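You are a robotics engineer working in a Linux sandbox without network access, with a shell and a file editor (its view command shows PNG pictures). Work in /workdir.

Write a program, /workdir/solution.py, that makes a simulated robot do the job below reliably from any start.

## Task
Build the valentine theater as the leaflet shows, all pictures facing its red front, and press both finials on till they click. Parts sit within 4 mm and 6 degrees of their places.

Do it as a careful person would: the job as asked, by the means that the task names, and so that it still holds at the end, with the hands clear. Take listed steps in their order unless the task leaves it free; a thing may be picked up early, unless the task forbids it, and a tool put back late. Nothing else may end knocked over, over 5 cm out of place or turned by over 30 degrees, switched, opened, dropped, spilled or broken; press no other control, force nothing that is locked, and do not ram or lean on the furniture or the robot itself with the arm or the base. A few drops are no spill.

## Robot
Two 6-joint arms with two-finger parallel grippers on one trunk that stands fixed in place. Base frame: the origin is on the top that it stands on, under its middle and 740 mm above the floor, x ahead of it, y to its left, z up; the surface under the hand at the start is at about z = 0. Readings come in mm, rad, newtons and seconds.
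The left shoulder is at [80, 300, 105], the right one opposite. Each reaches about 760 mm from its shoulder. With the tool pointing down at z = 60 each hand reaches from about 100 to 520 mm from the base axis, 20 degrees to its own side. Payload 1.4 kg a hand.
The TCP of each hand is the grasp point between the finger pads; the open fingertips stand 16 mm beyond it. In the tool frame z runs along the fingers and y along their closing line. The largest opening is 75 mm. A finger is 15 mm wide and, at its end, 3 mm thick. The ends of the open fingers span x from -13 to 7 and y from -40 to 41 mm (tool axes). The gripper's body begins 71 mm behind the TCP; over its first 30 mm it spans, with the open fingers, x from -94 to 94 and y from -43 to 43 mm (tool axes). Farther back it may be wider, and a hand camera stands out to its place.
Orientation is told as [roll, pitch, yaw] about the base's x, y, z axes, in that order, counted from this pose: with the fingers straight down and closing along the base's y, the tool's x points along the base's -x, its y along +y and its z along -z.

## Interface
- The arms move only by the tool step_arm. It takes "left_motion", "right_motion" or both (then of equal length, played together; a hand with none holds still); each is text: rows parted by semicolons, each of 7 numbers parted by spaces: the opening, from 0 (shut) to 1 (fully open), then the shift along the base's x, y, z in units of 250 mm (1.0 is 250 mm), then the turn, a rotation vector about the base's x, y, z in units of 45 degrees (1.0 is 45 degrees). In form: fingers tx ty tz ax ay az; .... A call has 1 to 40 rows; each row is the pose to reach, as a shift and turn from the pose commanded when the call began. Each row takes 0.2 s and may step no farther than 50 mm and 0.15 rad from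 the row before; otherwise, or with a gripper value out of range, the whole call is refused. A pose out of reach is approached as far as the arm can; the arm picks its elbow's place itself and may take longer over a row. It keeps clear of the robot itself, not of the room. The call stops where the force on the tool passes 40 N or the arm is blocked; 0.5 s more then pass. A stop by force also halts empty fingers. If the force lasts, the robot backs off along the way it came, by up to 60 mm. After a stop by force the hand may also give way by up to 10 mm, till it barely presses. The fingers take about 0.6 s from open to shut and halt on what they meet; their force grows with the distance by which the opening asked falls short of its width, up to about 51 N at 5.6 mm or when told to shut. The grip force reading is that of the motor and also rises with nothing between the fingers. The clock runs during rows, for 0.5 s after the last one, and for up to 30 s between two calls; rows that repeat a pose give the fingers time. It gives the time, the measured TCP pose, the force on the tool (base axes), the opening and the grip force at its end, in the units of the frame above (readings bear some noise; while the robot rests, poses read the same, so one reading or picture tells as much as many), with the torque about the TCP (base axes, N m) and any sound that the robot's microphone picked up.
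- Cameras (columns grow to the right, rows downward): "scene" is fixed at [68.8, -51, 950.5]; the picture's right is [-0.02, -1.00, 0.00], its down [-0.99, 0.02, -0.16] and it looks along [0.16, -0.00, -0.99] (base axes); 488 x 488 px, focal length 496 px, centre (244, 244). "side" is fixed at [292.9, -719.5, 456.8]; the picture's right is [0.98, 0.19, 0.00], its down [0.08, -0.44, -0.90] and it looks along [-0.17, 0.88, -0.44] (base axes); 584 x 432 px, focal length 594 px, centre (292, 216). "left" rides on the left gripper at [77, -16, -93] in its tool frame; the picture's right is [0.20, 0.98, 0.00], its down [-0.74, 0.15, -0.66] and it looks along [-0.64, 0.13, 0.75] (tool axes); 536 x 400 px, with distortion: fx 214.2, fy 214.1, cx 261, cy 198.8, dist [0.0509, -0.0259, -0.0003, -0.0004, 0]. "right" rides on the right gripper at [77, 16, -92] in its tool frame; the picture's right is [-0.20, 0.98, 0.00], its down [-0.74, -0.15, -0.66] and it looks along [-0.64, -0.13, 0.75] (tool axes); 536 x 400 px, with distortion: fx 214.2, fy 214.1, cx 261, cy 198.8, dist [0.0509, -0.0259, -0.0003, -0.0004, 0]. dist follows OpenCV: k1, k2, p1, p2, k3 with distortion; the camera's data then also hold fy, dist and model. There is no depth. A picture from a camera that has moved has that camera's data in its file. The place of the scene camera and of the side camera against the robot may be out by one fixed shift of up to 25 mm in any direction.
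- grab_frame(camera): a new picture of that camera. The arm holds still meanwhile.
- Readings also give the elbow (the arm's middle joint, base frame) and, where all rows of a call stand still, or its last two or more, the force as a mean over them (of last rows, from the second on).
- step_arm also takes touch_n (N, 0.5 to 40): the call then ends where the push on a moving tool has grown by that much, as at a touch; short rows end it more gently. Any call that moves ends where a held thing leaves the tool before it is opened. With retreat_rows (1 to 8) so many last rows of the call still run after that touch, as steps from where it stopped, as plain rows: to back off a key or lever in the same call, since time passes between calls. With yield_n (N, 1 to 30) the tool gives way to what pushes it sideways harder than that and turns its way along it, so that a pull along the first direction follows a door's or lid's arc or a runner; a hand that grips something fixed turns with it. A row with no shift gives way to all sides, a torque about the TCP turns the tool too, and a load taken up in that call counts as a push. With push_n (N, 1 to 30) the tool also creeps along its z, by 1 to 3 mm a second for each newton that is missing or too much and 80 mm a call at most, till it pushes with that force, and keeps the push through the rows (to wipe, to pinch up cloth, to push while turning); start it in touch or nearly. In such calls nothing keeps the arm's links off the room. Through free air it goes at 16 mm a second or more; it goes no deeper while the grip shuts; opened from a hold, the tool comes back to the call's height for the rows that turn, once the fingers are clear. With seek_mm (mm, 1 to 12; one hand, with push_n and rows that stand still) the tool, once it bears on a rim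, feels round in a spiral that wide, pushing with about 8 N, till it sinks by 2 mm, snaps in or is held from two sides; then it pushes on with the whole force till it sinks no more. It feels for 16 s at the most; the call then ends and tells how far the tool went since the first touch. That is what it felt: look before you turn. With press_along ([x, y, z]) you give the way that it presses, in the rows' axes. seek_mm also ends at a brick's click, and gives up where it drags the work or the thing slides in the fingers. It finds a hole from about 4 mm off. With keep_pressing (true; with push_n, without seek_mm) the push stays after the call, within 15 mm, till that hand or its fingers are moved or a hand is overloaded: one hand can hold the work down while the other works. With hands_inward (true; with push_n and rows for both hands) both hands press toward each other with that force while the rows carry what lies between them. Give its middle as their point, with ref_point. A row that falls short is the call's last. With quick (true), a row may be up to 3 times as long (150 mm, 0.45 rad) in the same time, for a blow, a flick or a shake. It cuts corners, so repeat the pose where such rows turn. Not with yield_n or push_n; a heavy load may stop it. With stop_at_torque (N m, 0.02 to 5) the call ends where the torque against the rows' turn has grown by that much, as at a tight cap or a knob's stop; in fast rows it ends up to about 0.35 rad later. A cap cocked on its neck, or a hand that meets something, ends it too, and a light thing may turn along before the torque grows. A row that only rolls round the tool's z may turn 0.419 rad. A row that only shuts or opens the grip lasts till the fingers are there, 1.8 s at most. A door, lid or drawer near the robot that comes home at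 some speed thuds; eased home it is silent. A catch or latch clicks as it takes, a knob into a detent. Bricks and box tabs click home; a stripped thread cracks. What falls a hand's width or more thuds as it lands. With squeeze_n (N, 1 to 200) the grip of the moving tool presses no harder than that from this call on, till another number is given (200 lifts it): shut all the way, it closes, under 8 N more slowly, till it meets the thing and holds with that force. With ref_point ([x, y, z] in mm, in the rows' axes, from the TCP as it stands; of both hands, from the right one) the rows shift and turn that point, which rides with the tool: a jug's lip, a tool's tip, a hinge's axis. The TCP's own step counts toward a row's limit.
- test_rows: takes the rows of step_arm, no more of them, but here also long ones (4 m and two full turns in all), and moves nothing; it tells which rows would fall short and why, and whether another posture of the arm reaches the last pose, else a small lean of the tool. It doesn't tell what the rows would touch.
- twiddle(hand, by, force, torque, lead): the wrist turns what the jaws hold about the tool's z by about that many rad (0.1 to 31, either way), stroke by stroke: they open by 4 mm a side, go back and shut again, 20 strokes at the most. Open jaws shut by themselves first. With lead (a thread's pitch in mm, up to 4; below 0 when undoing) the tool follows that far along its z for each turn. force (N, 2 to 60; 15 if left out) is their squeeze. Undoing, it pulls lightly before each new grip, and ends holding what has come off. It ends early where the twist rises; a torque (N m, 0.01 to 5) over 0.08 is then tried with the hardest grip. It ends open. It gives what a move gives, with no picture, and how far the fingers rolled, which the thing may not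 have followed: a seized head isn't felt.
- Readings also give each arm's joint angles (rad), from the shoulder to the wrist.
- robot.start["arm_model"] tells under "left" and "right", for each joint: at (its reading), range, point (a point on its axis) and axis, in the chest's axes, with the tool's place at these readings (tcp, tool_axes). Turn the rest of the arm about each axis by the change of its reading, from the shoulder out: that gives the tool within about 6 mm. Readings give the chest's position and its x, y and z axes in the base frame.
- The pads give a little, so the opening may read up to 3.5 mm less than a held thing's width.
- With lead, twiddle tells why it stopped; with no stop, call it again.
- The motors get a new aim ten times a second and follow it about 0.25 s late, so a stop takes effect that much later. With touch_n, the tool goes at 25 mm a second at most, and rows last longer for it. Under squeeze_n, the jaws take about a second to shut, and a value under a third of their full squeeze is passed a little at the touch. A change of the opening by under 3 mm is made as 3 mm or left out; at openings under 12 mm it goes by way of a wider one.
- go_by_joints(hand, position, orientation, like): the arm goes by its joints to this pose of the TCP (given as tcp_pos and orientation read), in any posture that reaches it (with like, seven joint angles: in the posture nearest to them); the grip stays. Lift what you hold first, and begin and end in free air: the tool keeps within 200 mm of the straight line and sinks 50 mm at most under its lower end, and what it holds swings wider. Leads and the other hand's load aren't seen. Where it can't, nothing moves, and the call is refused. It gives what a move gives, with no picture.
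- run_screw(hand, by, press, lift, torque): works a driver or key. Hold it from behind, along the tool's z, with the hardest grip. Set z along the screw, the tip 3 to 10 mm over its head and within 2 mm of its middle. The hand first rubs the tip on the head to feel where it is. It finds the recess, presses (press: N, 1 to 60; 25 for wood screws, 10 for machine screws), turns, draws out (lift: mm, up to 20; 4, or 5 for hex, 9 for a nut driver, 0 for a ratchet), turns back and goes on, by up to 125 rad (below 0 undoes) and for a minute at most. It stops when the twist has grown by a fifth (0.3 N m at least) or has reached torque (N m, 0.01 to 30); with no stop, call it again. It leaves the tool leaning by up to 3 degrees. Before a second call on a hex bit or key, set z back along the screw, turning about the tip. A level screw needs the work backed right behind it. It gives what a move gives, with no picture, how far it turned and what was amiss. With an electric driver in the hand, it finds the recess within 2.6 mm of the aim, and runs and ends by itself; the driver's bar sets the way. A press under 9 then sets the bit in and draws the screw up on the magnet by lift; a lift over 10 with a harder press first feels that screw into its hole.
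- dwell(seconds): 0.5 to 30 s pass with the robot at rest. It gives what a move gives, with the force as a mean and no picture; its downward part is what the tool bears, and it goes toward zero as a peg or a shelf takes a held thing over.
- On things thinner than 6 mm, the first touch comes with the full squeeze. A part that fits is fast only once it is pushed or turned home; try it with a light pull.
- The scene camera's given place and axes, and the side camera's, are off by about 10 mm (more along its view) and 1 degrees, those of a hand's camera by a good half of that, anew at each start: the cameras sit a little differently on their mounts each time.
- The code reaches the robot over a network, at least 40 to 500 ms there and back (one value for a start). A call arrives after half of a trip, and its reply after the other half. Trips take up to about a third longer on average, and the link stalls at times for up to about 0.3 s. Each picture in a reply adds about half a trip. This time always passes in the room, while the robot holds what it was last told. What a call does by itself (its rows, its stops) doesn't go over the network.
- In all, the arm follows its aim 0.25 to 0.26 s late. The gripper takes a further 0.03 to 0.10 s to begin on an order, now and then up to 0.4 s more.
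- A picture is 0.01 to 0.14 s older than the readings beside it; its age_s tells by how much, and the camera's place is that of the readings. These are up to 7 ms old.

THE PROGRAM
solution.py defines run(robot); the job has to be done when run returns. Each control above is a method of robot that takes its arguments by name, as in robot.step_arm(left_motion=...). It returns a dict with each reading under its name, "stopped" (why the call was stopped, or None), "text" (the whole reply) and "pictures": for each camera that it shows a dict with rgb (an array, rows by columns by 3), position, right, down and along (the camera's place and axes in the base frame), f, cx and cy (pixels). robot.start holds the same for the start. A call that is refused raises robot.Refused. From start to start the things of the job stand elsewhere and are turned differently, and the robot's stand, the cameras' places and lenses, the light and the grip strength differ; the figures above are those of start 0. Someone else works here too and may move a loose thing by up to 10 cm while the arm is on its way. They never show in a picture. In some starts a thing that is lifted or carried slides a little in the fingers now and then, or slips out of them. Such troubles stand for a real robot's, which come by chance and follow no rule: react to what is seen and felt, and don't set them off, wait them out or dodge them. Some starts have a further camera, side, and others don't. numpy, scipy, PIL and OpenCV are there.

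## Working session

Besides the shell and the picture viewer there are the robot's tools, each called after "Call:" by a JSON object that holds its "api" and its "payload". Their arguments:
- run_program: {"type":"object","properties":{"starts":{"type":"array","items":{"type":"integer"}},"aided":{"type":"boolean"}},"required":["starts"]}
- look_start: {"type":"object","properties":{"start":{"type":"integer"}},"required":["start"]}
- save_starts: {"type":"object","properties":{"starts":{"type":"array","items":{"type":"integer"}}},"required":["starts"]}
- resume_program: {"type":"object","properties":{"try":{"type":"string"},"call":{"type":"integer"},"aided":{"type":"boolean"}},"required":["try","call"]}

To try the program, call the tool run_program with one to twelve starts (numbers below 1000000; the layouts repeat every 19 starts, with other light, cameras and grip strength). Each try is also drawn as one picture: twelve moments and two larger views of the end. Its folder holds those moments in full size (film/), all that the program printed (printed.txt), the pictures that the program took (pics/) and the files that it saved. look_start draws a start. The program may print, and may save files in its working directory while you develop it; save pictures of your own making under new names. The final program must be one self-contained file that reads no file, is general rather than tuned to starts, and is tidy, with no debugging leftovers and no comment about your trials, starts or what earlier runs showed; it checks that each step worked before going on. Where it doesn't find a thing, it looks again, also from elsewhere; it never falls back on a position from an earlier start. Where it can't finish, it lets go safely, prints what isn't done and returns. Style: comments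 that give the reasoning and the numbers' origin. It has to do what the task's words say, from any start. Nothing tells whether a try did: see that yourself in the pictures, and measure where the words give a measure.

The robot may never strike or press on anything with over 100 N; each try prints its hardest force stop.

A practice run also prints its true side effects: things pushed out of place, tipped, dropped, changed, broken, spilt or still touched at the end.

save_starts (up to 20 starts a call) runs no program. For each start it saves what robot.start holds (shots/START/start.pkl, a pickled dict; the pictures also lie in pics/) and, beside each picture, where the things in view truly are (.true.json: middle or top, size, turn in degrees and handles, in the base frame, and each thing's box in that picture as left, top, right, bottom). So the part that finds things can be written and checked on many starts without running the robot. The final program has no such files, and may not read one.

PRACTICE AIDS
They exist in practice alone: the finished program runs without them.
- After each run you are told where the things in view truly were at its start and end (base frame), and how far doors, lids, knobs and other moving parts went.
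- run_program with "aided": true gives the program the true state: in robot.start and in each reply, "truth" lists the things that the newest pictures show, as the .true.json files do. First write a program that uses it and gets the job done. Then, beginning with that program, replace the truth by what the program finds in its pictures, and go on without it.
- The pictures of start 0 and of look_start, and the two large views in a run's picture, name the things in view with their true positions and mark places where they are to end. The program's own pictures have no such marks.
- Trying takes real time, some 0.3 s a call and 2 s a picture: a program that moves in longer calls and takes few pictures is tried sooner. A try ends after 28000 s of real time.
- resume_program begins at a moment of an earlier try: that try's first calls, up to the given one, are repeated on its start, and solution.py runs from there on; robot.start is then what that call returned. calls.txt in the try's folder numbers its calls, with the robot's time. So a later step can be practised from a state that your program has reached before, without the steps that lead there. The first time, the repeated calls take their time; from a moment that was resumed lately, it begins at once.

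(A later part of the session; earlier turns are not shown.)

```bash
cd /workdir && cat src/k_job.py
```

```text
# ---------------------------------------------------------------- the job

STEPS = ('wall_a', 'wall_b', *CARDS, 'roof', 'finial_a', 'finial_b', 'cat', 'heart')  # as in the leaflet
SHEETS = (*CARDS, 'cat', 'heart')
# The parts that have no holder: their colour, the poses that they can lie in, and two points of theirs by
# which poses are told apart.
FINIAL = ('gold', [shift(0, 0, BOARD_TOP)] + [lying(a) for a in range(0, 360, 15)], [(0, 0, 0), (0, 0, 34)])
LOOSE = dict(roof=('red', [pose(rz(a), (0, 0, BOARD_TOP)) for a in range(-90, 90, 3)], [(66, 80, 0), (-66, -80, 0)]),
             finial_a=FINIAL, finial_b=FINIAL)
# Offsets (x, y, turn in degrees) to try when a part stays on its slot's rim, which takes it from about 1 mm off.
PECKS = np.array([(0, 0, 0), (0, 0, 0), (0.8, 0.6, 0), (-0.8, -0.6, 0), (0.8, -0.6, 0.5), (-0.8, 0.6, -0.5),
                  (1.6, 1.3, 0), (-1.6, -1.3, 0), (1.6, -1.3, 0), (-1.6, 1.3, 0)])
# How a part may have moved since it was seen: in the fingers, on the board, as it was let go, and in a fall.
SLID, PUSHED = spread((3, 0.7, 3), (1.5, 4, 1.5)), spread((3, 3, 0), (0, 0, 3))
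RELEASED, FALLEN = spread((1, 1, 3), (2, 2, 1)), spread((6, 6, 3), (3, 3, 5))
SEATED = spread((0.35, 0.35, 0.15), (0.15, 0.15, 0.3))  # a part's play in its seat
LEANT = spread((0.3, 0.3, 0), (0, 2, 0.2))  # a sheet sways in its holder, whose slot is 1.2 mm wider


class Place:
    """Where a part is to go: its possible poses as the belief has them now, the things that these depend on,
    and how far above them it first meets a rim."""

    def __init__(self, poses, anchors, depth):
        self.poses, self.anchors, self.depth = poses, anchors, depth
        self.rise, self.resting = depth + 13, anchors == ['board']

    def way_out(self, T):
        """The tool's poses on its way off a part that it has put here."""
        return from_above(T)[::-1] if self.resting else withdrawal(T)


def seat_of(belief, part):
    """The part's place in the theater.  The right wall is turned round, so that its grooves face inward."""
    at = belief.pose

    def across(x, y, z):
        """The frame midway between this point of the left wall and its mirror image on the right one."""
        left, right = apply(at('wall_b'), (x, y, z)), apply(at('wall_a'), (-x, y, z))
        return pose(rz(math.atan2(right[0] - left[0], left[1] - right[1]) / DEG), (left + right) / 2)

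    height, walls = WALL_TOP - SLOT_FLOOR, ['wall_a', 'wall_b']
    if part in walls:
        T = shift(MIDDLE, WALL_Y, SLOT_FLOOR) if part == 'wall_b' else pose(rz(180), (MIDDLE, -WALL_Y, SLOT_FLOOR))
        return Place(lambda: [at('stage') @ T], ['stage'], STAGE_TOP - SLOT_FLOOR)
    if part in CARDS:
        x, depth = GROOVE_STEP * (2 - CARDS.index(part)), WALL_TOP - STAGE_TOP
        return Place(lambda: [across(x, -0.8, height) @ shift(0, 0, -depth)], walls, depth)
    if part == 'roof':
        return Place(lambda: [across(0, PEG_Y - WALL_Y, height) @ pose(rz(a)) for a in (0, 180)], walls, 18)
    if part == 'cat':
        return Place(lambda: [at('stage') @ shift(-70.05, -30, SLOT_FLOOR)], ['stage'], STAGE_TOP - SLOT_FLOOR)
    if part == 'heart':  # the roof may lie either way round, but the heart is to face the front
        return Place(lambda: [at('roof') @ pose(rz(180 * (at('roof')[0, :3] @ at('stage')[0, :3] < 0)), (0, 0, 4.5))], ['roof'], 15.5)
    wall = 'wall_b' if part == 'finial_a' else 'wall_a'
    return Place(lambda: [pose(rz(a), apply(at(wall), (0, PEG_Y - WALL_Y, ROOF_TOP - SLOT_FLOOR))) for a in range(0, 360, 15)], [wall], 13.5)


def grounded(part, T):
    """The pose T, raised or lowered onto the board or the table; over the board's edge, in between."""
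    marks = apply(T, LOOSE[part][2])
    share = np.clip(off_board(marks.mean(0)) / (0.4 * norm(np.subtract(*marks))), 0, 1)
    foot = 0 if T[2, 2] > 0.5 else lying(0)[2, 3] - BOARD_TOP
    return pose(T[:3, :3], (*T[:2, 3], BOARD_TOP * (1 - share) + foot))


def landed(belief, part, T):
    """Where a part comes to rest that falls straight down from T.  The roof tips till its middle is lowest."""
    foot = 0.95 * SHAPES[part].cloud[SHAPES[part].cloud[:, 2] == 0]  # on its very rim it would not stay
    blocks = Blocks([(belief.pose(name), ranges) for name in belief.things() if name != part
                     for ranges in SHAPES[name].boxes[:1 if name == 'room' else None]])
    falls = (blocks.distance(apply(T, foot)[:, None] - np.outer(np.arange(600), (0, 0, 1))) < 0.5).argmax(1)
    if part != 'roof':
        return shift(0, 0, -falls.min()) @ T
    x, y, z = apply(T, foot).T
    plane = linprog((0, 0, 1), -np.c_[x - T[0, 3], y - T[1, 3], np.ones(len(x))], falls - z, bounds=(None, None)).x
    return pose(rot(np.arctan((plane[1], -plane[0], 0))) @ rz(heading(T)), (*T[:2, 3], plane[2]))


def rest_at(belief, part, T, grasp):
    """A place on the board, in the open or in one of the holders there, which are 12 mm high.  With a rough grasp
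    it is the tool that goes as planned, however the part has turned in the fingers."""
    holders = Blocks([(np.eye(4), ranges) for ranges in SHAPES['board'].boxes[1:]])
    return Place(lambda: [T @ grasp.T @ belief.value[part] if grasp.rough and part in belief.holder else T], ['board'],
                 12 * (part not in LOOSE and holders.distance(apply(T, SHAPES[part].cloud)).min() < 2))


def tipped(end, degrees, inset):
    """A wall, against its level pose: tipped about its foot's corner at this end (1 or -1), and set back from there."""
    return shift(end * (62 - inset), 0, 0) @ pose(ry(end * degrees)) @ shift(-end * 62, 0, 0)


class Job:
    def __init__(self, robot):
        self.belief = Belief()
        self.hands = Hands(robot, self.belief)
        self.eyes = Eyes(self.hands)
        self.built = ['stage']
        # Where to begin looking for the loose parts: the free patches left and right of the stage's front.
        self.last_seen = {part: np.array([-90.0, 200 if part == 'roof' else -125]) for part in LOOSE}
        self.missed_at = np.full(2, np.inf)
        self.taken = None  # how the held part sat in the fingers at first

    def prepare(self):
        find_board(self.belief, self.hands.robot.start)
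        for hand in SIDE:
            self.eyes.rise(hand)
        for hand in SIDE:
            self.eyes.calibrate(hand)
            self.clear_away(hand)

    def clear_away(self, *hands):
        """Parks these hands, or both: high up, and as far as there is room swung outward, off the other arm's way
        and the scene camera's view.  A hand that has no free way is tried again after the other."""
        belief = self.belief
        for hand in hands or (*SIDE, 'left'):
            stands = np.array([(SIDE[hand] * swing, -0.25, 1.5, 1.17, 0, 0) for swing in (0.65, 0.9, 0.4, 0.1, -0.2)])
            T = Links(belief.value[hand + ' base'], stands[np.minimum(self.hands.space(hand).clearance(stands), 40).argmax()]).tool()
            if norm(gap(T, belief.tool(hand))[:3]) > 30:
                with contextlib.suppress(Trouble):
                    self.hands.travel(hand, T)

    def spot(self, part, view, radius):
        """Looks for a loose part by its colour, round where it was last seen.  Tells whether it is as believed,
        as far as this view shows; if not, it is moved in the belief, or forgotten."""
        belief, (colour, rests, marks) = self.belief, LOOSE[part]
        others = {name: body for name, body in belief.bodies(view.name).items() if name != part}
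        was, size = belief.value.get(part), 2 if part == 'roof' else 1

        def scan(middle, reach, step, *more):
            """The scores of its poses round middle, and the best pose."""
            poses = [shift(*-middle, 0) @ T for T in (*[grounded(part, shift(*middle, 0) @ rest) for rest in rests], *more)]
            scores = cover(view, others, SHAPES[part].solids, colour, poses, middle, reach, step * size)
            k, *cell = np.unravel_index(scores.argmax(), scores.shape)
            return scores, grounded(part, shift(*middle + step * size * (np.array(cell) - len(scores[0]) // 2), 0) @ poses[k])

        scores, T = scan(apply(scan(self.last_seen[part], radius, np.clip(radius / 70, 1.5, 2.2))[1], marks).mean(0)[:2], 18, 0.8)
        if was is not None:
            stays = scan(apply(was, marks).mean(0)[:2], 18, 0.8, was)[0][-1]
            stays = stays[(slice(len(stays) // 2 - 3, len(stays) // 2 + 4),) * 2].max()
            shown = bare(view, apply(was, SHAPES[part].cloud), others)[0].mean()
            twins = [was, was @ pose(rz(180))]  # the roof looks the same either way round
            near = any(np.linalg.norm(apply(T, marks) - apply(twin, marks), axis=1).max() < 8 for twin in twins)
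            if stays < 0.45 or not near: say('spot?', part, view.name, 'stays %.2f shown %.2f best %.2f' % (stays, shown, scores.max()), near)  #dev
            if (near or scores.max() < max(0.35, stays + 0.05)) and stays > 0.4 * shown - 0.1:
                return True
        belief.forget(part)
        say('spot', part, view.name, round(float(scores.max()), 2), T[:3, 3], round(heading(T)), 'lying' if T[2, 2] < 0.5 else '')
        if scores.max() > 0.35:
            # It may lean on something: a finial on the board's edge, the roof on whatever is under it.
            leans = abs(off_board(apply(T, marks).mean(0))) < norm(np.subtract(*marks)) / 2
            if part == 'roof':
                T = landed(belief, part, shift(0, 0, 30) @ T)
                leans = leans or T[2, 2] < 0.9999
            belief.put(part, T, spread((2.5, 2.5, 0.1 + leans), (0.1 + 2 * leans, 0.1 + 2 * leans, 10 / size ** 2)))
            belief.see([view], [part])
            self.last_seen[part] = apply(belief.pose(part), marks).mean(0)[:2]
        return False

    def survey(self):
        """With both arms out of the way, looks from above at what may have been moved."""
        self.clear_away()
        belief, views = self.belief, self.eyes.look('scene')
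        for part in SHEETS:
            if part in belief.value and part not in self.built:
                belief.loosen([part], LEANT / 9)
        self.eyes.follow(views, (self.built, PUSHED), (self.built, 10 * PUSHED))
        for part in LOOSE:
            if part not in belief.value or belief.pose(part)[2, 3] < WALL_TOP - 10:  # not on top of the theater
                for radius in (150, 320):
                    self.spot(part, views[0], radius)
                    if part in belief.value:
                        break

    def search(self, part):
        """Looks with the hands' cameras for a part that the scene camera doesn't show."""
        for hand in (*SIDE, *SIDE):
            for T in self.eyes.vantages(hand, np.r_[self.last_seen[part], 20], (260, 320), 50, 2):
                with contextlib.suppress(Trouble):
                    self.hands.travel(hand, T, margin=40)
                    views = self.eyes.look(hand)
                    self.belief.see(views)
                    self.spot(part, views[0], 150)
                if part in self.belief.value:
                    return
            self.clear_away(hand)
        raise Trouble(f'the {part} is nowhere in sight')

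    def sight(self, part, hand):
        """Makes sure, with the hand that is about to touch it, where the part is."""
        views = self.eyes.look(hand)
        before = self.belief.pose(part)  #dev
        fits = self.eyes.follow(views, ([part], LEANT if part in SHEETS else PUSHED), *[([part], FALLEN)] * (part == 'roof'))
        say('approach', part, np.round(fits[part], 2), tw(gap(self.belief.pose(part), before)))
        # The hand's shadow can hide the colour, so a part that was found again at the same place is trusted.
        where = self.last_seen.get(part)
        met = fits[part][0] > 0.5 and fits[part][1] > 20
        if part in LOOSE and not met and norm(where - self.missed_at) > 5 and not self.spot(part, views[0], 25):
            self.missed_at = where
            raise Trouble(f'the {part} is not where it was seen')

    def sweep(self, part, hand, tools):
        self.hands.grip[hand] = Planner.FORK
        self.hands.travel(hand, tools[0])
        self.sight(part, hand)
        self.hands.settle(hand, tools[1], 1.0, 1.0)
        self.hands.slide(hand, *tools[2:], step=3)
        self.belief.forget(part)
        self.last_seen[part] = tools[-1][:2, 3]

    def take(self, part, hand, grasp):
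        belief, hands = self.belief, self.hands
        hands.grip[hand] = grasp.opening
        hands.travel(hand, from_above(belief.pose(part) @ grasp.T)[0])
        for k in (1, 2):
            self.sight(part, hand)
            way = from_above(belief.pose(part) @ grasp.T)
            hands.settle(hand, way[k - 1], 1.5, 1.0)
            hands.settle(hand, way[k], 1.0, 0.7)
        T = inv(belief.tool(hand)) @ belief.pose(part)
        width = hands.fingers(hand, 0, squeeze_n=grasp.squeeze)
        say('width', width, hands.reply[hand + '_grasp_force'], hands.reply[hand + '_ft_force'], tw(gap(T, inv(grasp.T))))
        if not max(1.0, grasp.width - 4 - 20 * grasp.rough) < width < grasp.width + 3 + 8 * grasp.rough:
            hands.fingers(hand, grasp.opening)
            if part in LOOSE:
                belief.forget(part)
            raise Trouble(f'the fingers closed to {width:.0f} mm on the {part}')
        # The pads center the part between them, and turn a plate flat against them.
        x, _, z = apply(T, grasp.spot)
        ball = part.startswith('finial')
        R = T[:3, :3] if ball else rot(np.cross(T[:3, :3] @ grasp.T[:3, 1], (0, 1, 0))) @ T[:3, :3]
        belief.holder[part] = hand
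        belief.set(part, pose(R, (x, 0, z)) @ inv(shift(*grasp.spot)), spread(0, 0))
        belief.loosen([part], spread((0.9, 0.3, 0.9), (0.6, 0.8, 0.6)) + ball * spread(0, 1) + grasp.rough * spread((2, 0.5, 0.5), (2, 2, 12)))
        self.taken = belief.value[part]

    def slips(self, part):
        """The ways in which the held part may have moved: a little any way, or well down in the fingers."""
        down, doubt = self.belief.tool(self.belief.holder[part])[2, :3], SLID / 4
        doubt[:3, :3] += 4 ** 2 * np.outer(down, down)
        return [([part], SLID)] + [([part], doubt, self.belief.sunk(part, self.taken, mm))
                                   for mm in range(0, 25 if part.startswith('wall') else 9, 8) if not part.startswith('finial')]

    def draw_out(self, part, hand):
        """Lifts the held part straight up till it is clear of all, and looks how it sits in the fingers."""
        belief, space = self.belief, self.hands.space(hand)
        cloud = apply(belief.pose(part), SHAPES[part].cloud)
        up = next((up for up in range(2, 150, 4) if space.blocks.distance(cloud + (0, 0, up)).min() > 10), 26)
        self.hands.slide(hand, self.hands.raised(hand, shift(0, 0, min(up, 26)) @ belief.tool(hand), max(up - 14, 12)))
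        before = belief.value[part]  #dev
        self.eyes.follow(self.eyes.look(hand), *self.slips(part))
< truncated lines 254-276 >
...f.eyes.watch(OTHER[hand], mouth, [([part], SLID), (place.anchors, PUSHED)], rows, below)
        self.check(part)  # while it is still above the pegs, which the middle card clears by only 0.5 mm
        return k

    def feel(self, part, hand, seat, goals, limit, give=0.0):
        """Takes the part through these poses, told against its seat, till it pushes with limit newtons (3, once
        it is down) or stays behind by as much, at 2 N a millimetre.  It gives way sideways by a share of what
        it is pushed aside.  Tells how high it then is, and whether it met anything."""
        belief, hands = self.belief, self.hands
        log = []  #dev
        for goal in goals:
            aside = gap(belief.pose(part), goal) * (1, 1, 0, 1, 1, 1)
            hands.play(hand, hands.line(hand, [nudge(goal, give * aside) @ inv(belief.value[part])], 4))
            height = belief.pose(part)[2, 3] - seat[2, 3]
            met = hands.lift(hand) > (limit if height > 2.2 else 3) or belief.pose(part)[2, 3] - goal[2, 3] > 0.8 * limit
            log.append((round(float(height), 1), round(float(belief.pose(part)[2, 3] - goal[2, 3]), 1), round(hands.lift(hand), 1)))  #dev
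            if met:
                break
        say('feel', met, log[-9:], 'max', max(f[2] for f in log), tw(gap(belief.pose(part), seat)))
        self.jolt()
        return height, met

    def jolt(self):
        """The stage stands loose, so a touch may have shifted all that is built, and each part within its play."""
        self.belief.loosen(self.built, spread((0.3, 0.3, 0), (0, 0, 0.15)))
        for part in self.built[1:]:
            self.belief.loosen([part], spread((0.1, 0.1, 0), (0.05, 0.03, 0.03)))

    def check(self, part, wide=False):
        """Looks with both hands how the held part and the theater stand to each other; if wide, from above too."""
        before = self.belief.value[part]  #dev
        views = self.eyes.look(*SIDE, *['scene'] * wide)
        self.eyes.follow(views, *self.slips(part), *[(self.built, size * PUSHED) for size in (1, 10)[:1 + wide]])
        say('check', np.round(self.eyes.fits[part], 2), 'moved', tw(gap(self.belief.value[part], before)), 'since taken', gap(self.belief.value[part], self.taken)[:3])

    def hover(self, part, hand, goal, rim):
        """Brings the part down to goal.  It may have slid in the fingers, so it goes by steps that would press with
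        7 N at the most.  If it meets the rim early, that tells how far it has slid, and it is lifted again."""
        belief, hands = self.belief, self.hands
        if belief.pose(part)[2, 3] < goal[2, 3] - 3:
            hands.slide(hand, shift(0, 0, goal[2, 3] - belief.pose(part)[2, 3]) @ belief.tool(hand))
        start = belief.pose(part)
        twist = gap(goal, start)
        count = max(1, math.ceil(-twist[2] / 3.5))
        for k in range(1, count + 1):
            hands.slide(hand, nudge(start, twist * np.r_[[min(1, 3 * k / count)] * 2, k / count, [min(1, 3 * k / count)] * 3]) @ inv(belief.value[part]))
            if hands.lift(hand) > 4:
                over = apply(belief.pose(part), SHAPES[part].cloud)[:, 2].min() - rim
                say('EARLY', round(over, 1), hands.reply[hand + '_ft_force'])
                belief.value[part] = belief.sunk(part, belief.value[part], np.clip(over, 0, 25))
                belief.loosen([part], SLID)
                self.jolt()
                hands.slide(hand, shift(0, 0, 10) @ belief.tool(hand))
                return False
        return True

    def enter(self, part, hand, place, k):
        """Gets the part's foot past the rim, by light touches: from some 6 N on it would turn in the fingers.
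        The cat, which is held by its edges, turns at any touch.  A wall is as long as its slot, so it goes in
        by the corner nearer the hand, is drawn to the slot's end, and is set level there."""
        belief, hands, depth = self.belief, self.hands, place.depth
        lean, moves = np.eye(4), [(z, np.eye(4)) for z in np.arange(0, -6.1, -1.2)]
        if part.startswith('wall') and place.anchors == ['stage']:
            end = -np.sign(inv(belief.value[part])[0, 2])
            lean = tipped(end, 4, 3)
            moves = [(z, lean) for z, _ in moves[:5]] + [(-4.8, tipped(end, a, -2.5)) for a in (4, 2.4, 1.6, 0.8, 0)] + moves[5:]

        def over(height, offset=np.eye(4), turn=0):
            return offset @ shift(0, 0, depth + height) @ place.poses()[k] @ pose(rz(turn))

        for number, (x, y, turn) in enumerate(PECKS * belief.rng.choice((-1, 1), 3)):
            for _ in range(4):
                arrived = self.hover(part, hand, over(8) @ lean, over(0)[2, 3])
                self.check(part, wide=number % 4 == 2)
                if arrived and np.abs(gap(belief.pose(part), over(8) @ lean) * (1, 1, 1, 60, 60, 60)).max() < 3:
                    break
            else:
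                raise Trouble(f"the {part} doesn't come to rest over its place")
            say('hover', np.array((x, y, turn)), 'off', tw(gap(belief.pose(part), over(8) @ lean)))
            if depth == 0:
                return
            seat = over(-depth, shift(x, y, 0), turn)
            for height in (5, 3.2, 1.8):
                hands.slide(hand, shift(0, 0, depth + height) @ seat @ lean @ inv(belief.value[part]))
            height, met = self.feel(part, hand, seat, [shift(0, 0, depth + z) @ seat @ T for z, T in moves], 4.5)
            if not met or height < depth - 3.8:
                return
            hands.play(hand, hands.line(hand, [shift(0, 0, depth + 7 - height) @ belief.tool(hand)], 4))
        raise Trouble(f"the {part} doesn't go into its place")

    def lower(self, part, hand, place, k, short):
        """Slides the part home, or to short of there.  A part that stops a little higher is askew, and drops home
        once let go.  A card that stops much higher runs beside a groove, and more force would spread the walls."""
        belief, hands = self.belief, self.hands
        for allowed in (2.2, 2.2, 5):
            seat = shift(0, 0, short) @ place.poses()[k]
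            now = belief.pose(part)[2, 3] - seat[2, 3]
            heights = [*np.arange(now - 4, 25, -9), *np.arange(min(now - 2, 22), 4.5, -3), *np.arange(min(now - 1, 4), -1.5 if short else -7, -1.5)]
            height, _ = self.feel(part, hand, seat, [shift(0, 0, z) @ seat for z in heights or [0]], 4.5 + allowed / 1.5, 0.4)
            hands.play(hand, hands.line(hand, [shift(0, 0, height) @ seat @ inv(belief.value[part])]))  # takes the push off
            if -4.5 < height < allowed or place.depth == 0:
                return
            belief.strain(hand)
            if height > 15:
                break
            self.check(part)
            say('lowered', tw(gap(belief.pose(part), place.poses()[k])))
        raise Trouble(f'the {part} stops {height:.0f} mm above its place')

    def press(self, part, hand, place, k):
        """Presses a finial down its peg till it clicks.  The wrist is so soft that an aim straight down would
        drag the theater sideways, so the aim is set off by what each joint gives."""
        belief, hands = self.belief, self.hands
        seat = place.poses()[k]
        self.feel(part, hand, seat, [shift(0, 0, z) @ seat for z in np.arange(5.5, 0, -1.2)], 3)
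        tool, drift, clicked = belief.tool(hand), np.zeros(6), False
        for newtons in np.arange(3, 34, 1.5):
            sunk = shift(0, 0, min(0, belief.tool(hand)[2, 3] - tool[2, 3])) @ tool
            hands.play(hand, [nudge(hands.as_read(hand, sunk, newtons * (SERVO + FLEX)), drift)] * 2)
            drift += 0.4 * gap(hands.as_read(hand, sunk, newtons * FLEX), hands.reading[hand]) * (1, 1, 0, 1, 1, 1)
            say('press', newtons, tw(gap(belief.pose(part), seat)), np.array(hands.reply[hand + '_ft_force']), tw(drift))
            if 'snap' in hands.reply.get('heard', '') or 'click' in hands.reply.get('heard', ''):
                clicked = True
                break
        hands.play(hand, hands.line(hand, [shift(0, 0, 0.5 - clicked * (tool[2, 3] - (seat @ inv(belief.value[part]))[2, 3])) @ tool], 4))
        say('eased', tw(gap(belief.pose(part), seat)), np.array(hands.reply[hand + '_ft_force']))
        for _ in range(4):
            self.jolt()
        if not clicked:
            raise Trouble(f"the {part} doesn't click")

    def set_down(self, part, hand, grasp, place):
        belief, hands = self.belief, self.hands
        self.draw_out(part, hand)
        k = self.bring(part, hand, grasp, place)
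        mark(self, part + ' over')
        self.enter(part, hand, place, k)
        if part.startswith('finial') and not place.resting:
            self.press(part, hand, place, k)
        else:
            self.lower(part, hand, place, k, grasp.short * (not place.resting))
        belief.put(part, place.poses()[k], SEATED)
        hands.fingers(hand, grasp.opening)
        hands.slide(hand, *place.way_out(belief.tool(hand))[1:])
        mark(self, 'left')
        self.confirm(part, OTHER[hand], place, k)

    def confirm(self, part, watcher, place, k):
        """Looks whether a part that was let go has stayed down in its place.  From low down, the edges behind a
        card can pass for its own, so a doubt is settled from higher up."""
        belief, resting = self.belief, place.resting
        for sure in (False, True):
            belief.put(part, place.poses()[k], SEATED + resting * PUSHED / 9)
            cloud = apply(belief.pose(part), SHAPES[part].cloud)
            if sure:
                top = np.r_[cloud.mean(0)[:2], cloud[:, 2].max()]
                self.eyes.watch(watcher, top, [([part], RELEASED)], lambda trial: trial.rows(part)[:3], lowest=top[2] + 100)
            fit = self.eyes.follow(self.eyes.look(*SIDE), ([part], RELEASED), (self.built + [part] * (not resting), PUSHED))[part]
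            height = belief.pose(part)[2, 3] - place.poses()[k][2, 3]
            say('left', part, np.round(fit, 2), tw(gap(belief.pose(part), place.poses()[k])))
            if resting:
                self.last_seen[part] = cloud.mean(0)[:2]
                return
            if height < 3 or fit[0] < 0.4 or part.startswith('finial'):  # a finial has clicked
                self.built.append(part)
                return
        raise Trouble(f'the {part} stands {height:.0f} mm too high')

    def advance(self, part):
        """Brings the part to its seat, or to where it can be taken in a better way."""
        belief = self.belief
        self.survey()
        mark(self, part)
        if part not in belief.value:
            self.search(part)
        seat = seat_of(belief, part)
        planner = Planner(belief, part, seat)
        plan = planner.plan()
        if plan is None and part.startswith('finial'):
            say('PLAN sweep')
            return self.sweep(part, *planner.sweep())
        if plan is None:
            raise Trouble(f'no hand can bring the {part} to its place')
        hand, grasp, rest = plan
        say('PLAN', part, hand, desc(grasp), grasp.short, grasp.rough, None if rest is None else (rest[:2, 3], round(heading(rest))), planner.note)
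        self.take(part, hand, grasp)
        source = rest_at(belief, part, belief.pose(part), grasp)
        # If it won't go to its place as it is held, it is put back, to be taken anew.
        for place in [seat if rest is None else rest_at(belief, part, rest, grasp)] * 3 + [source] * 2:
            try:
                return self.set_down(part, hand, grasp, place)
            except Dropped as trouble:
                self.report(trouble)
                return self.recover(part, hand, grasp, seat, source)
            except Trouble as trouble:
                if part not in belief.holder:
                    raise
                self.report(trouble)
        self.let_go(part, hand, grasp.opening)
        raise Trouble(f'the {part} could not be put back')

    def recover(self, part, hand, grasp, seat, source):
        """Looks for a part that has slipped out: right under the hand, in its seat, and where it came from."""
        belief, hands = self.belief, self.hands
        mark(self, 'dropped')
        T = landed(belief, part, belief.pose(part))
        places = [P for P in (*seat.poses()[:2], *source.poses()) if norm(gap(P, T)[:2]) < 10 and abs(gap(P, T)[5]) < 0.2]
        belief.put(part, T, RELEASED)
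        hands.fingers(hand, grasp.opening)
        self.back_off()
        views = self.eyes.look(*SIDE, 'scene')
        fit = self.eyes.follow(views, ([part], FALLEN), *[([part], RELEASED, P) for P in places], (self.built, PUSHED))[part]
        say('recover', np.round(fit, 2), T[:3, 3], tw(gap(belief.pose(part), T)))
        self.last_seen[part] = apply(belief.pose(part), SHAPES[part].cloud).mean(0)[:2]
        if fit[0] < 0.35:
            belief.forget(part)
        elif not part.startswith('finial') and min(norm(gap(belief.pose(part), P) * (1, 1, 1, 40, 40, 40)) for P in seat.poses()) < 2.5:
            self.built.append(part)

    def let_go(self, part, hand, opening):
        """Lowers the held part till it touches something, and leaves it there."""
        belief, hands = self.belief, self.hands
        height = apply(belief.pose(part), SHAPES[part].cloud)[:, 2].min()
        with contextlib.suppress(Trouble):
            hands.play(hand, hands.line(hand, [shift(0, 0, -height) @ belief.tool(hand)]), touch_n=8)
        belief.put(part, belief.pose(part), PUSHED + RELEASED)
        hands.fingers(hand, opening)

    def back_off(self):
        """Takes a hand that is close to things up from them."""
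        for hand in SIDE:
            if self.hands.space(hand).clearance(self.belief.angles_for(hand, self.belief.tool(hand)))[0] < 8:
                with contextlib.suppress(Trouble):
                    self.hands.slide(hand, shift(0, 0, 22) @ self.belief.tool(hand))

    def build(self, part):
        """Tells whether the part got to its seat."""
        for _ in range(12):
            if part in self.built or part not in (*LOOSE, *self.belief.value):
                break
            try:
                self.advance(part)
            except Trouble as trouble:
                self.report(trouble)
                self.back_off()
        return part in self.built

    @staticmethod
    def report(trouble):
        say('trouble', trouble)
        print(f'Setback: {trouble}.')


def run(robot):
    job = Job(robot)
    try:
        job.prepare()
        for part in STEPS:
            # Up to the roof, each part would shut out the one before it; what comes after stands by itself.
            if not job.build(part) and 'roof' not in job.built:
                break
            say('cpu', round(time.process_time()))
        job.clear_away()
    except Trouble as trouble:
        job.report(trouble)
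    missing = [part for part in STEPS if part not in job.built]
    print('Not in place: ' + ', '.join(missing) if missing else 'The theater is built.')
```

```bash
cd /workdir && grep -n "short, cost" -B3 -A1 src_016/j_grasps.py; cat dev/t53.py; sed -n 250,280p src/k_job.py; cat dev/final.py; cat dev/build.py; cat dev/full.py
```

```text
exec(open('/workdir/dev/lib.py').read())
def desc(g):
    z=g.T[:3,2]; return 'hd%d t%d y%d z%d s%d'%(round(math.atan2(-g.T[0,1],g.T[1,1])/DEG),round(math.acos(-z[2])/DEG),g.spot[0]+g.spot[1],g.spot[2],g.short)
for run in sys.argv[1:]:
    D=load(run); out=[]; seen=set()
    for n,(label,_) in D['marks'].items():
        if label in CARDS+('wall_a','wall_b') and (label not in seen or label=='wall_a'):
            seen.add(label); job=job_at(D,n); P=Planner(job.belief,label,seat_of(job.belief,label)); t=time.time(); p=P.plan()
            out.append('%s %s %s %s%s %.0fs'%(label,p[0][0],desc(p[1]),P.note,' R' if p[2] is not None else '',time.time()-t))
    print(run,' | '.join(out),flush=True)
        up = next((up for up in range(2, 150, 4) if space.blocks.distance(cloud + (0, 0, up)).min() > 10), 26)
        self.hands.slide(hand, self.hands.raised(hand, shift(0, 0, min(up, 26)) @ belief.tool(hand), max(up - 14, 12)))
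        before = belief.value[part]  #dev
        self.eyes.follow(self.eyes.look(hand), *self.slips(part))
        say('lifted', up, np.round(self.eyes.fits[part], 2), tw(gap(belief.value[part], before)), belief.opening[hand])

    def bring(self, part, hand, grasp, place):
        """Carries the part over its place and has the other hand look on.  Gives the number of the pose taken."""
        belief, hands = self.belief, self.hands
        held = copy.copy(grasp)
        held.T = inv(belief.value[part])
        grade, k = Planner(belief, part, place).best_seat(hand, held)
        say('bring', round(grade, 2), k)
        if grade == 0:
            raise Trouble(f'as the {part} is held, its place is out of reach')
        hands.travel(hand, hands.raised(hand, shift(0, 0, place.rise) @ place.poses()[k] @ held.T, 14), margin=26)

        def rows(trial):
            """How the state shifts the part's corners against what it is to meet."""
            own = trial.rows(part)
            return np.concatenate([(own - carry(trial.pose(part)[:3, 3] - trial.pose(anchor)[:3, 3]) @ trial.rows(anchor))
                                   * np.c_[[1, 1, 0.5, 25, 25, 50 * (not part.startswith('finial'))]] for anchor in place.anchors])

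        tool = shift(0, 0, grasp.short) @ place.poses()[k] @ held.T
        below = [(T, ranges) for T in (tool, place.way_out(tool)[-1], shift(0, 0, place.rise / 2 - grasp.short) @ tool) for ranges in hand_boxes(hand, grasp.opening)]
        mouth = place.poses()[k][:3, 3] + (0, 0, place.depth + 5)
        self.eyes.watch(OTHER[hand], mouth, [([part], SLID), (place.anchors, PUSHED)], rows, below)
        self.check(part)  # while it is still above the pegs, which the middle card clears by only 0.5 mm
        return k

    def feel(self, part, hand, seat, goals, limit, give=0.0):
import sys,re,ast
sys.path.insert(0,'/workdir/dev')
from build import source
s=''.join(l for l in source().splitlines(True) if not l.rstrip().endswith('#dev') and not re.match(r'\s*(say|mark)\(',l))
tree=ast.parse(s)
# names that are set and never read, or read and never set
import builtins
for fn in [n for n in ast.walk(tree) if isinstance(n,ast.FunctionDef)]:
    names=[n for n in ast.walk(fn) if isinstance(n,ast.Name)]
    st={n.id for n in names if isinstance(n.ctx,ast.Store)}|{a.arg for a in fn.args.args}; ld={n.id for n in names if isinstance(n.ctx,ast.Load)}
    if st-ld-{'_','self'}: print('unused in',fn.name,st-ld-{'_','self'})
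allst={n.id for n in ast.walk(tree) if isinstance(n,ast.Name) and isinstance(n.ctx,ast.Store)}|{n.arg for n in ast.walk(tree) if isinstance(n,ast.arg)}|{n.name for n in ast.walk(tree) if isinstance(n,(ast.FunctionDef,ast.ClassDef,ast.ExceptHandler))}|{(n.asname or n.name) for n in ast.walk(tree) if isinstance(n,ast.alias)}
ld={n.id for n in ast.walk(tree) if isinstance(n,ast.Name) and isinstance(n.ctx,ast.Load)}|{n.attr for n in ast.walk(tree) if isinstance(n,ast.Attribute) and isinstance(n.ctx,ast.Load)}
print('undefined',{n.id for n in ast.walk(tree) if isinstance(n,ast.Name) and isinstance(n.ctx,ast.Load)}-allst-set(dir(builtins)))
print('never read',{n for n in allst if n and n not in ld})
print('attributes never read',{n.attr for n in ast.walk(tree) if isinstance(n,ast.Attribute) and isinstance(n.ctx,ast.Store)}-ld)
print(len(s.splitlines()),'lines, longest',max(map(len,s.splitlines())),'over 130:',sum(len(l)>130 for l in s.splitlines()))
open(sys.argv[1] if len(sys.argv)>1 else '/workdir/solution.py','w').write(s)
import sys,glob,pickle,base64
def source(extra=()):
    return ''.join(open(f).read() for f in sorted(glob.glob('/workdir/src/[a-z]_*.py')))+''.join('\n\n'+open(f).read() for f in extra)
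if __name__=='__main__':
    # build.py [files] [@run:call]  (the checkpoint at that call is embedded for resume_program)
    s=source([a for a in sys.argv[1:] if a[0]!='@'])
    for a in sys.argv[1:]:
        if a[0]=='@':
            run,n=a[1:].split(':'); D=pickle.load(open(glob.glob(f'/workdir/runs/{run}*')[0]+'/log.pkl','rb'))
            s+=f"\nFIRST = {n}\nCHECKPOINT = {base64.b64encode(D['marks'][int(n)][1])!r}\n"
    open('/workdir/solution.py','w').write(s)
main = run
_Job = Job
def main_(robot):
    global Job
    if CHECKPOINT:
        J = restore(robot); _Job.prepare = lambda self: None
        Job = lambda robot: J
    main(robot)
def run(robot):
    logged(robot, main_)
```

```bash
cd /workdir && cat src/a_geom.py src/b_model.py
```

```text
"""Builds the valentine theater.

The arms' readings are off by millimetres and degrees, and the parts fit with about 0.4 mm to a side.  So all
is measured by eye: a model of the kit is laid over the edges in every picture, and one Kalman filter learns
from that where the parts are and how each arm errs.  What is left over is found by feel.

Lengths are in mm.  Places are told in the board's frame: the origin on the table under the board's middle,
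x from the red front toward the leaflet, y to the left, z up.  A part's own frame has its origin in the middle
of its foot, and the board's axes when it stands with its picture to the front.
"""
import contextlib
import copy
import math

import cv2
import numpy as np
from scipy.ndimage import gaussian_filter1d, minimum_filter
from scipy.optimize import linprog
from scipy.spatial import ConvexHull
from scipy.spatial.transform import Rotation

# ---------------------------------------------------------------- poses
# A pose is a 4 x 4 matrix; a twist is a shift and a rotation vector, six numbers.

DEG = math.pi / 180
DOWN = np.diag([-1.0, 1.0, -1.0])  # the tool's axes with the fingers straight down


def rot(vector):
    return cv2.Rodrigues(np.asarray(vector, float))[0]


def rx(degrees):
    return rot([degrees * DEG, 0, 0])


def ry(degrees):
    return rot([0, degrees * DEG, 0])


def rz(degrees):
    return rot([0, 0, degrees * DEG])


def pose(R=None, at=(0, 0, 0)):
    T = np.eye(4)
    if R is not None:
        T[:3, :3] = R
    T[:3, 3] = at
    return T


def shift(x, y, z):
    return pose(None, (x, y, z))


def inv(T):
    return pose(T[:3, :3].T, -T[:3, :3].T @ T[:3, 3])


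def apply(T, points):
    return np.asarray(points, float) @ T[:3, :3].T + T[:3, 3]


def nudge(T, twist):
    """T shifted, and turned about its own origin."""
    return pose(rot(twist[3:]) @ T[:3, :3], T[:3, 3] + twist[:3])


def gap(A, B):
    """The twist that nudges B onto A."""
    return np.r_[A[:3, 3] - B[:3, 3], Rotation.from_matrix(A[:3, :3] @ B[:3, :3].T).as_rotvec()]


def carry(arm):
    """Turns a twist about one point into the twist about a second point, which lies at arm from the first."""
    M = np.eye(6)
    M[:3, 3:] = [[0, arm[2], -arm[1]], [-arm[2], 0, arm[0]], [arm[1], -arm[0], 0]]
    return M


def both(R):
    """Turns a twist's two halves by R."""
    return np.kron(np.eye(2), R)


def spread(mm, degrees):
    """The covariance of a twist with these standard deviations (one for all axes, or three)."""
    return np.diag(np.r_[np.ones(3) * mm, np.ones(3) * degrees * DEG] ** 2)


def heading(T):
    return math.atan2(T[1, 0], T[0, 0]) / DEG


def norm(vector):
    return float(np.linalg.norm(vector))


# ---------------------------------------------------------------- the kit and the hand
# Sizes were measured by fitting these shapes to many close views.  Colours need only be about right: they
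# tell which way an edge's contrast goes.

COLOURS = dict(table=(158, 147, 130), room=(165, 158, 143), paper=(210, 201, 180), black=(80, 77, 73),
               board=(196, 172, 132), holder=(178, 155, 118), stage=(200, 160, 114), slot=(122, 94, 70),
               red=(172, 77, 78), hole=(85, 58, 54), wall=(248, 229, 196), hearts=(227, 199, 186),
               groove=(95, 86, 75), peg=(215, 160, 100), gold=(165, 127, 65), heart=(227, 193, 112),
               rim=(200, 188, 170), back=(175, 150, 122), pink=(235, 188, 180), yellow=(215, 188, 105),
               curtain=(155, 72, 74), blue=(150, 190, 212), green=(112, 143, 108),
               cat=(218, 202, 185), cut=(160, 148, 132), dress=(172, 80, 90))


class Solid:
    """The convex hull of some points.  Without a colour it only hides what is behind it.  Of a smooth one
    just the outline shows.  xp='red' paints the face that looks along +x, yn='red' the one along -y."""

    def __init__(self, points, colour, smooth=False, edges=True, **faces):
        self.points = np.array(points, float)
        hull = ConvexHull(self.points)
        _, first, face = np.unique(np.round(hull.equations, 4) + 0.0, axis=0, return_index=True, return_inverse=True)
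        self.normals, self.offsets = hull.equations[first, :3], hull.equations[first, 3]
        self.smooth, self.painted = smooth, colour is not None
        self.colours = np.tile(np.array(COLOURS[colour or 'black'], float), (len(first), 1))
        for (axis, sign), paint in faces.items():
            self.colours[self.normals[:, 'xyz'.index(axis)] * (1 if sign == 'p' else -1) > 0.9] = COLOURS[paint]
        face = face.ravel()
        found = [(*np.delete(corners, k), face[i], face[j]) for i, corners in enumerate(hull.simplices)
                 for k, j in enumerate(hull.neighbors[i]) if face[i] < face[j]]
        self.edges = np.array(found if edges and self.painted else [], int).reshape(-1, 4)  # 2 points, 2 faces


def box(xs, ys, zs, colour, **more):
    return Solid([(x, y, z) for x in xs for y in ys for z in zs], colour, **more)


def lathe(profile, colour, x=0, y=0, sides=16):
    """An upright round solid from (radius, height) pairs."""
    turns = np.arange(sides) * 2 * math.pi / sides
    return Solid([(x + r * math.cos(a), y + r * math.sin(a), z) for r, z in profile for a in turns], colour, smooth=True)


def cutout(outline, colour, xs=(-1.5, 1.5), **more):
    """A convex piece of sheet, or of the print on it, from its (y, z) outline."""
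    return Solid([(x, y, z) for y, z in outline for x in xs], colour, **more)


class Shape:
    """What a thing looks like (solids), and the boxes (x, y and z ranges) that the arms keep clear of."""

    def __init__(self, solids, *boxes):
        self.solids = solids
        self.boxes = np.array(boxes, float).reshape(-1, 3, 2)
        grids = [np.meshgrid(*[np.linspace(a, b, 2 + int((b - a) / 16)) for a, b in ranges]) for ranges in self.boxes]
        self.cloud = np.concatenate([np.stack(g, -1).reshape(-1, 3) for g in grids]) if 0 < self.boxes.size < 20 else None


BOARD_TOP, SLOT_FLOOR, STAGE_TOP, WALL_TOP, ROOF_TOP = 6.0, 12.0, 26.0, 134.3, 138.8
MIDDLE, WALL_Y, PEG_Y, GROOVE_STEP = 10.1, 63.5, 66.1, 22.0  # of the built theater
BALL_Z = 24.4  # the middle of a finial's ball
RACK = dict(pink=-25, yellow=13, curtain=51, blue=89, green=127)  # x of the cards' holders, which are at y = -195
CARDS = ('blue', 'yellow', 'green', 'pink', 'curtain')  # the leaflet's steps 3 to 7, from the back to the front


def stage_shape():
    # The top edges are rounded, so the slots' rims show 0.8 mm under the top.
    z, y0, y1, x0, x1 = (SLOT_FLOOR, 25.2), 56.64, 70.36, -51.9, 72.1
    return Shape([box((-86, 82), (-82, 82), (BOARD_TOP, SLOT_FLOOR), 'stage'),
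                  box((-72, x1), (-y1, y1), (BOARD_TOP, SLOT_FLOOR + 0.05), 'slot', edges=False),
                  box((x0, x1), (-y0, y0), z, 'stage', yp='slot', yn='slot'),
                  box((x1, 82), (-y1, y1), z, 'stage', xn='slot'),
                  box((x0, 82), (y1, 82), z, 'stage', yn='slot'),
                  box((x0, 82), (-82, -y1), z, 'stage', yp='slot'),
                  box((-86, x0), (-18.5, 82), z, 'red', yn='hole', xp='hole'),
                  box((-86, x0), (-82, -41.5), z, 'red', yp='hole', xp='hole'),
                  box((-86, -71.85), (-41.5, -18.5), z, 'red', xp='hole'),
                  box((-68.3, x0), (-41.5, -18.5), z, 'red', xn='hole')],
                 ((-86, 82), (-82, 82), (BOARD_TOP, STAGE_TOP)))


def board_shape():
    solids = [box((-160, 160), (-300, 300), (0, BOARD_TOP), 'board')]
    for s in (-1, 1):
        solids += [box((37, 107), (y + 7.8 * s, y + 15.6 * s), (BOARD_TOP, 16.7), 'holder') for y in (150, 230)]
        solids += [box((x + 2.1 * s, x + 8.1 * s), (y - 11, y + 11), (BOARD_TOP, 18.1), 'holder')
                   for x in RACK.values() for y in (-240, -150)]
        solids += [box((-100 + 2.1 * s, -100 + 8.1 * s), (y - 14, y + 14), (BOARD_TOP, 16), 'holder', edges=False)
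                   for y in (-188, -262)]
    holders = [((37, 107), (y - 16, y + 16), (0, 17)) for y in (150, 230)] + [((-108, -92), (y - 14, y + 14), (0, 16)) for y in (-188, -262)]
    holders += [((x - 8, x + 8), (y - 11, y + 11), (0, 18)) for x in RACK.values() for y in (-240, -150)]
    return Shape(solids, ((-160, 160), (-300, 300), (0, BOARD_TOP)), *holders)


def wall_shape():
    cuts = [-61.9] + [k * GROOVE_STEP + s * 1.68 for k in range(-2, 3) for s in (-1, 1)] + [61.9]
    ribs = [box(cuts[2 * k:2 * k + 2], (-6.44, -0.8), (15, 122.3), 'wall',
                xn='groove' if k > 0 else 'wall', xp='groove' if k < 5 else 'wall') for k in range(6)]
    return Shape(ribs + [box((-61.9, 61.9), (-0.8, 6.72), (0, 122.3), 'wall', yp='hearts', yn='groove'),
                         box((-61.9, 61.9), (-6.44, -0.8), (0, 15), 'wall', zp='groove'),
                         lathe([(3.55, 122.3), (3.55, 136.5), (2.8, 138.8), (1.2, 140)], 'peg', y=2.6)],
                 ((-62, 62), (-6.5, 6.5), (0, 122)), ((-3.5, 3.5), (-1, 6), (122, 140)))


def roof_shape():
    z = (4.45, 20)
    return Shape([box((-65.9, 65.9), (-80.2, 80.2), (0, 4.45), 'red'),
                  box((-8.9, 8.9), (10.3, 30.1), z, 'red', yn='hole'), box((-8.9, 8.9), (-30.1, -10.3), z, 'red', yp='hole'),
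                  box((1.9, 8.9), (-10.3, 10.3), z, 'red', xn='hole'), box((-8.9, -1.9), (-10.3, 10.3), z, 'red', xp='hole'),
                  box((-1.9, 1.9), (-10.3, 10.3), (4.45, 4.6), 'hole', edges=False)]
                 + [lathe([(4.36, 3), (4.36, 4.47)], 'slot', y=y) for y in (-66.2, 66.2)],
                 ((-66, 66), (-80, 80), (0, 4.5)), ((-9, 9), (-30, 30), (4.5, 20.5)))


def card_shape(colour):
    return Shape([box((-1.5, 1.5), (-62, 62), (0, 108.1), 'rim', xn=colour, xp='back')], ((-1.5, 1.5), (-62, 62), (0, 108)))


def finial_shape():
    ball = [(9.95 * math.sin(a), BALL_Z - 9.95 * math.cos(a)) for a in np.radians(np.arange(30, 180, 20))]
    return Shape([lathe(ball, 'gold'), lathe([(8, 0), (8, 13), (5.3, 17)], 'gold')],
                 ((-7, 7), (-7, 7), (0, 15)), ((-9.5, 9.5), (-9.5, 9.5), (15, 34)))


def cat_shape():
    def mirrored(*half):
        return [(s * y, z) for y, z in half for s in (-1, 1)]

    sheet = (mirrored((11, 0), (11, 18.9)), mirrored((4.9, 18.9), (4.9, 29)), mirrored((7, 29), (10, 32), (9.2, 45)),
             mirrored((9.2, 45), (11.4, 49.5), (8.3, 58)), mirrored((7.4, 58), (7.4, 67)),
             [(9.6, 66.5), (9, 71.5), (2, 74.5), (-6, 74), (-11.2, 70), (-9.5, 67)], [(-8, 29), (-12, 30), (-13.3, 36), (-9, 38)])
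    printed = ((mirrored((6.5, 30.2), (8.9, 33), (8, 45)), 'dress'), (mirrored((8, 45), (10.1, 49.3), (7.3, 56.5), (4.5, 58)), 'dress'),
               (mirrored((5.9, 40.7), (5.9, 50.2)), 'cat'), (mirrored((1.3, 50.2), (4.2, 58.1)), 'cat'),
               ([(8.3, 67.8), (7, 71.5), (1, 73.2), (-5.5, 72.6), (-9.7, 70), (-9, 68.8)], 'dress'))
    return Shape([cutout(piece, 'cut', xn='cat', xp='back') for piece in sheet]
                 + [cutout(piece, colour, (-1.52 - 0.01 * k, -1.5)) for k, (piece, colour) in enumerate(printed)],
                 ((-1.5, 1.5), (-11.4, 11.4), (0, 75)))


def heart_shape():
    lobe = [(11.7 + 13.1 * math.cos(a), 45.2 + 13.1 * math.sin(a)) for a in np.radians(np.linspace(-43, 150, 10))] + [(0, 14)]
    return Shape([cutout([(-10, 0), (10, 0), (10, 25), (-10, 25)], 'heart')]
                 + [cutout([(s * y, z) for y, z in lobe], 'heart') for s in (-1, 1)],
                 ((-1.5, 1.5), (-10, 10), (0, 26)), ((-1.5, 1.5), (-25, 25), (26, 58.5)))


SHAPES = dict(board=board_shape(), stage=stage_shape(), wall_a=wall_shape(), wall_b=wall_shape(), roof=roof_shape(),
              finial_a=finial_shape(), finial_b=finial_shape(), cat=cat_shape(), heart=heart_shape(),
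              **{colour: card_shape(colour) for colour in CARDS})
# The table, the room's wall behind the leaflet, and the cloth to the left of the board.
SHAPES['room'] = Shape([box((-450, 420), (-700, 700), (-20, 0), 'table', edges=False)],
                       ((-900, 900), (-900, 900), (-50, 0)), ((400, 450), (-900, 900), (0, 900)),
                       ((-140, 160), (335, 540), (0, 55)), ((330, 375), (-215, 215), (0, 265)))
# The leaflet, in a frame whose x runs up its slope.
SHAPES['leaflet'] = Shape([box((0, 325), (-210, 210), (-3, 0), 'paper', edges=False)], ((0, 327), (-220, 220), (-40, 2)))
LEAFLET = pose(ry(-54.2), (168, 0, 0))

PADS = np.array([0, 0, 5.0])  # the middle between the pads, in the tool frame
# A finger's cross-sections in the tool frame: z, then its x range, then its y range outward from the pad.
FINGER = np.array([(13.6, -6, 6.5, -0.2, 2.3), (-13.7, -28, 7.1, 0.5, 6.8), (-32, -43.7, 7.2, 1.4, 14.4),
                   (-53.4, -90, 7.3, 2.3, 23.2)])


def finger_solids(side):
    return [Solid([(x, side * y, z) for z, *ranges in FINGER[k:k + 2] for x in ranges[:2] for y in ranges[2:]], 'black')
            for k in range(3)] + [box((-95, 8), (side * 2, side * 26), (-72, -52), None)]


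def finger_cloud():
    """Points on the finger that lies on the tool's +y side."""
    points = []
    for z in (15.5, 9, 2, -5, -13, -22, -32, -42, -52, -62):
        back, front, inner, outer = (np.interp(-z, -FINGER[:, 0], FINGER[:, k]) for k in range(1, 5))
        points += [(x, y, z) for x in np.linspace(back, front, 2 + int((front - back) / 14)) for y in (inner, outer)]
    return np.array(points)


FINGERS = {side: finger_solids(side) for side in (-1, 1)}
FINGER_CLOUD = finger_cloud()
PALM = [box((-94, 8), (-47, 47), (-90, -59), None), box((-88, -12), (-31, 31), (-200, -90), None)]
STALK = [Solid([(x + a, y + b, z + c) for x, y, z, r in ((-15, 0, -127, 6), (82, 0, -112, 28))
                for a in (-r, r) for b in (-r, r) for c in (-r, r)], None)]
# Balls (x, y, z, radius) round the rails, the motor and the camera's stalk.
PALM_BALLS = np.array([(x, y, -75, 16) for x in (-78, -55, -32, -9) for y in (-31, -10, 10, 31)]
                      + [(-44, 0, -105, 33), (-44, 0, -135, 33), (-80, 0, -103, 19), (10, 0, -123, 13), (40, 0, -118, 16)], float)
```

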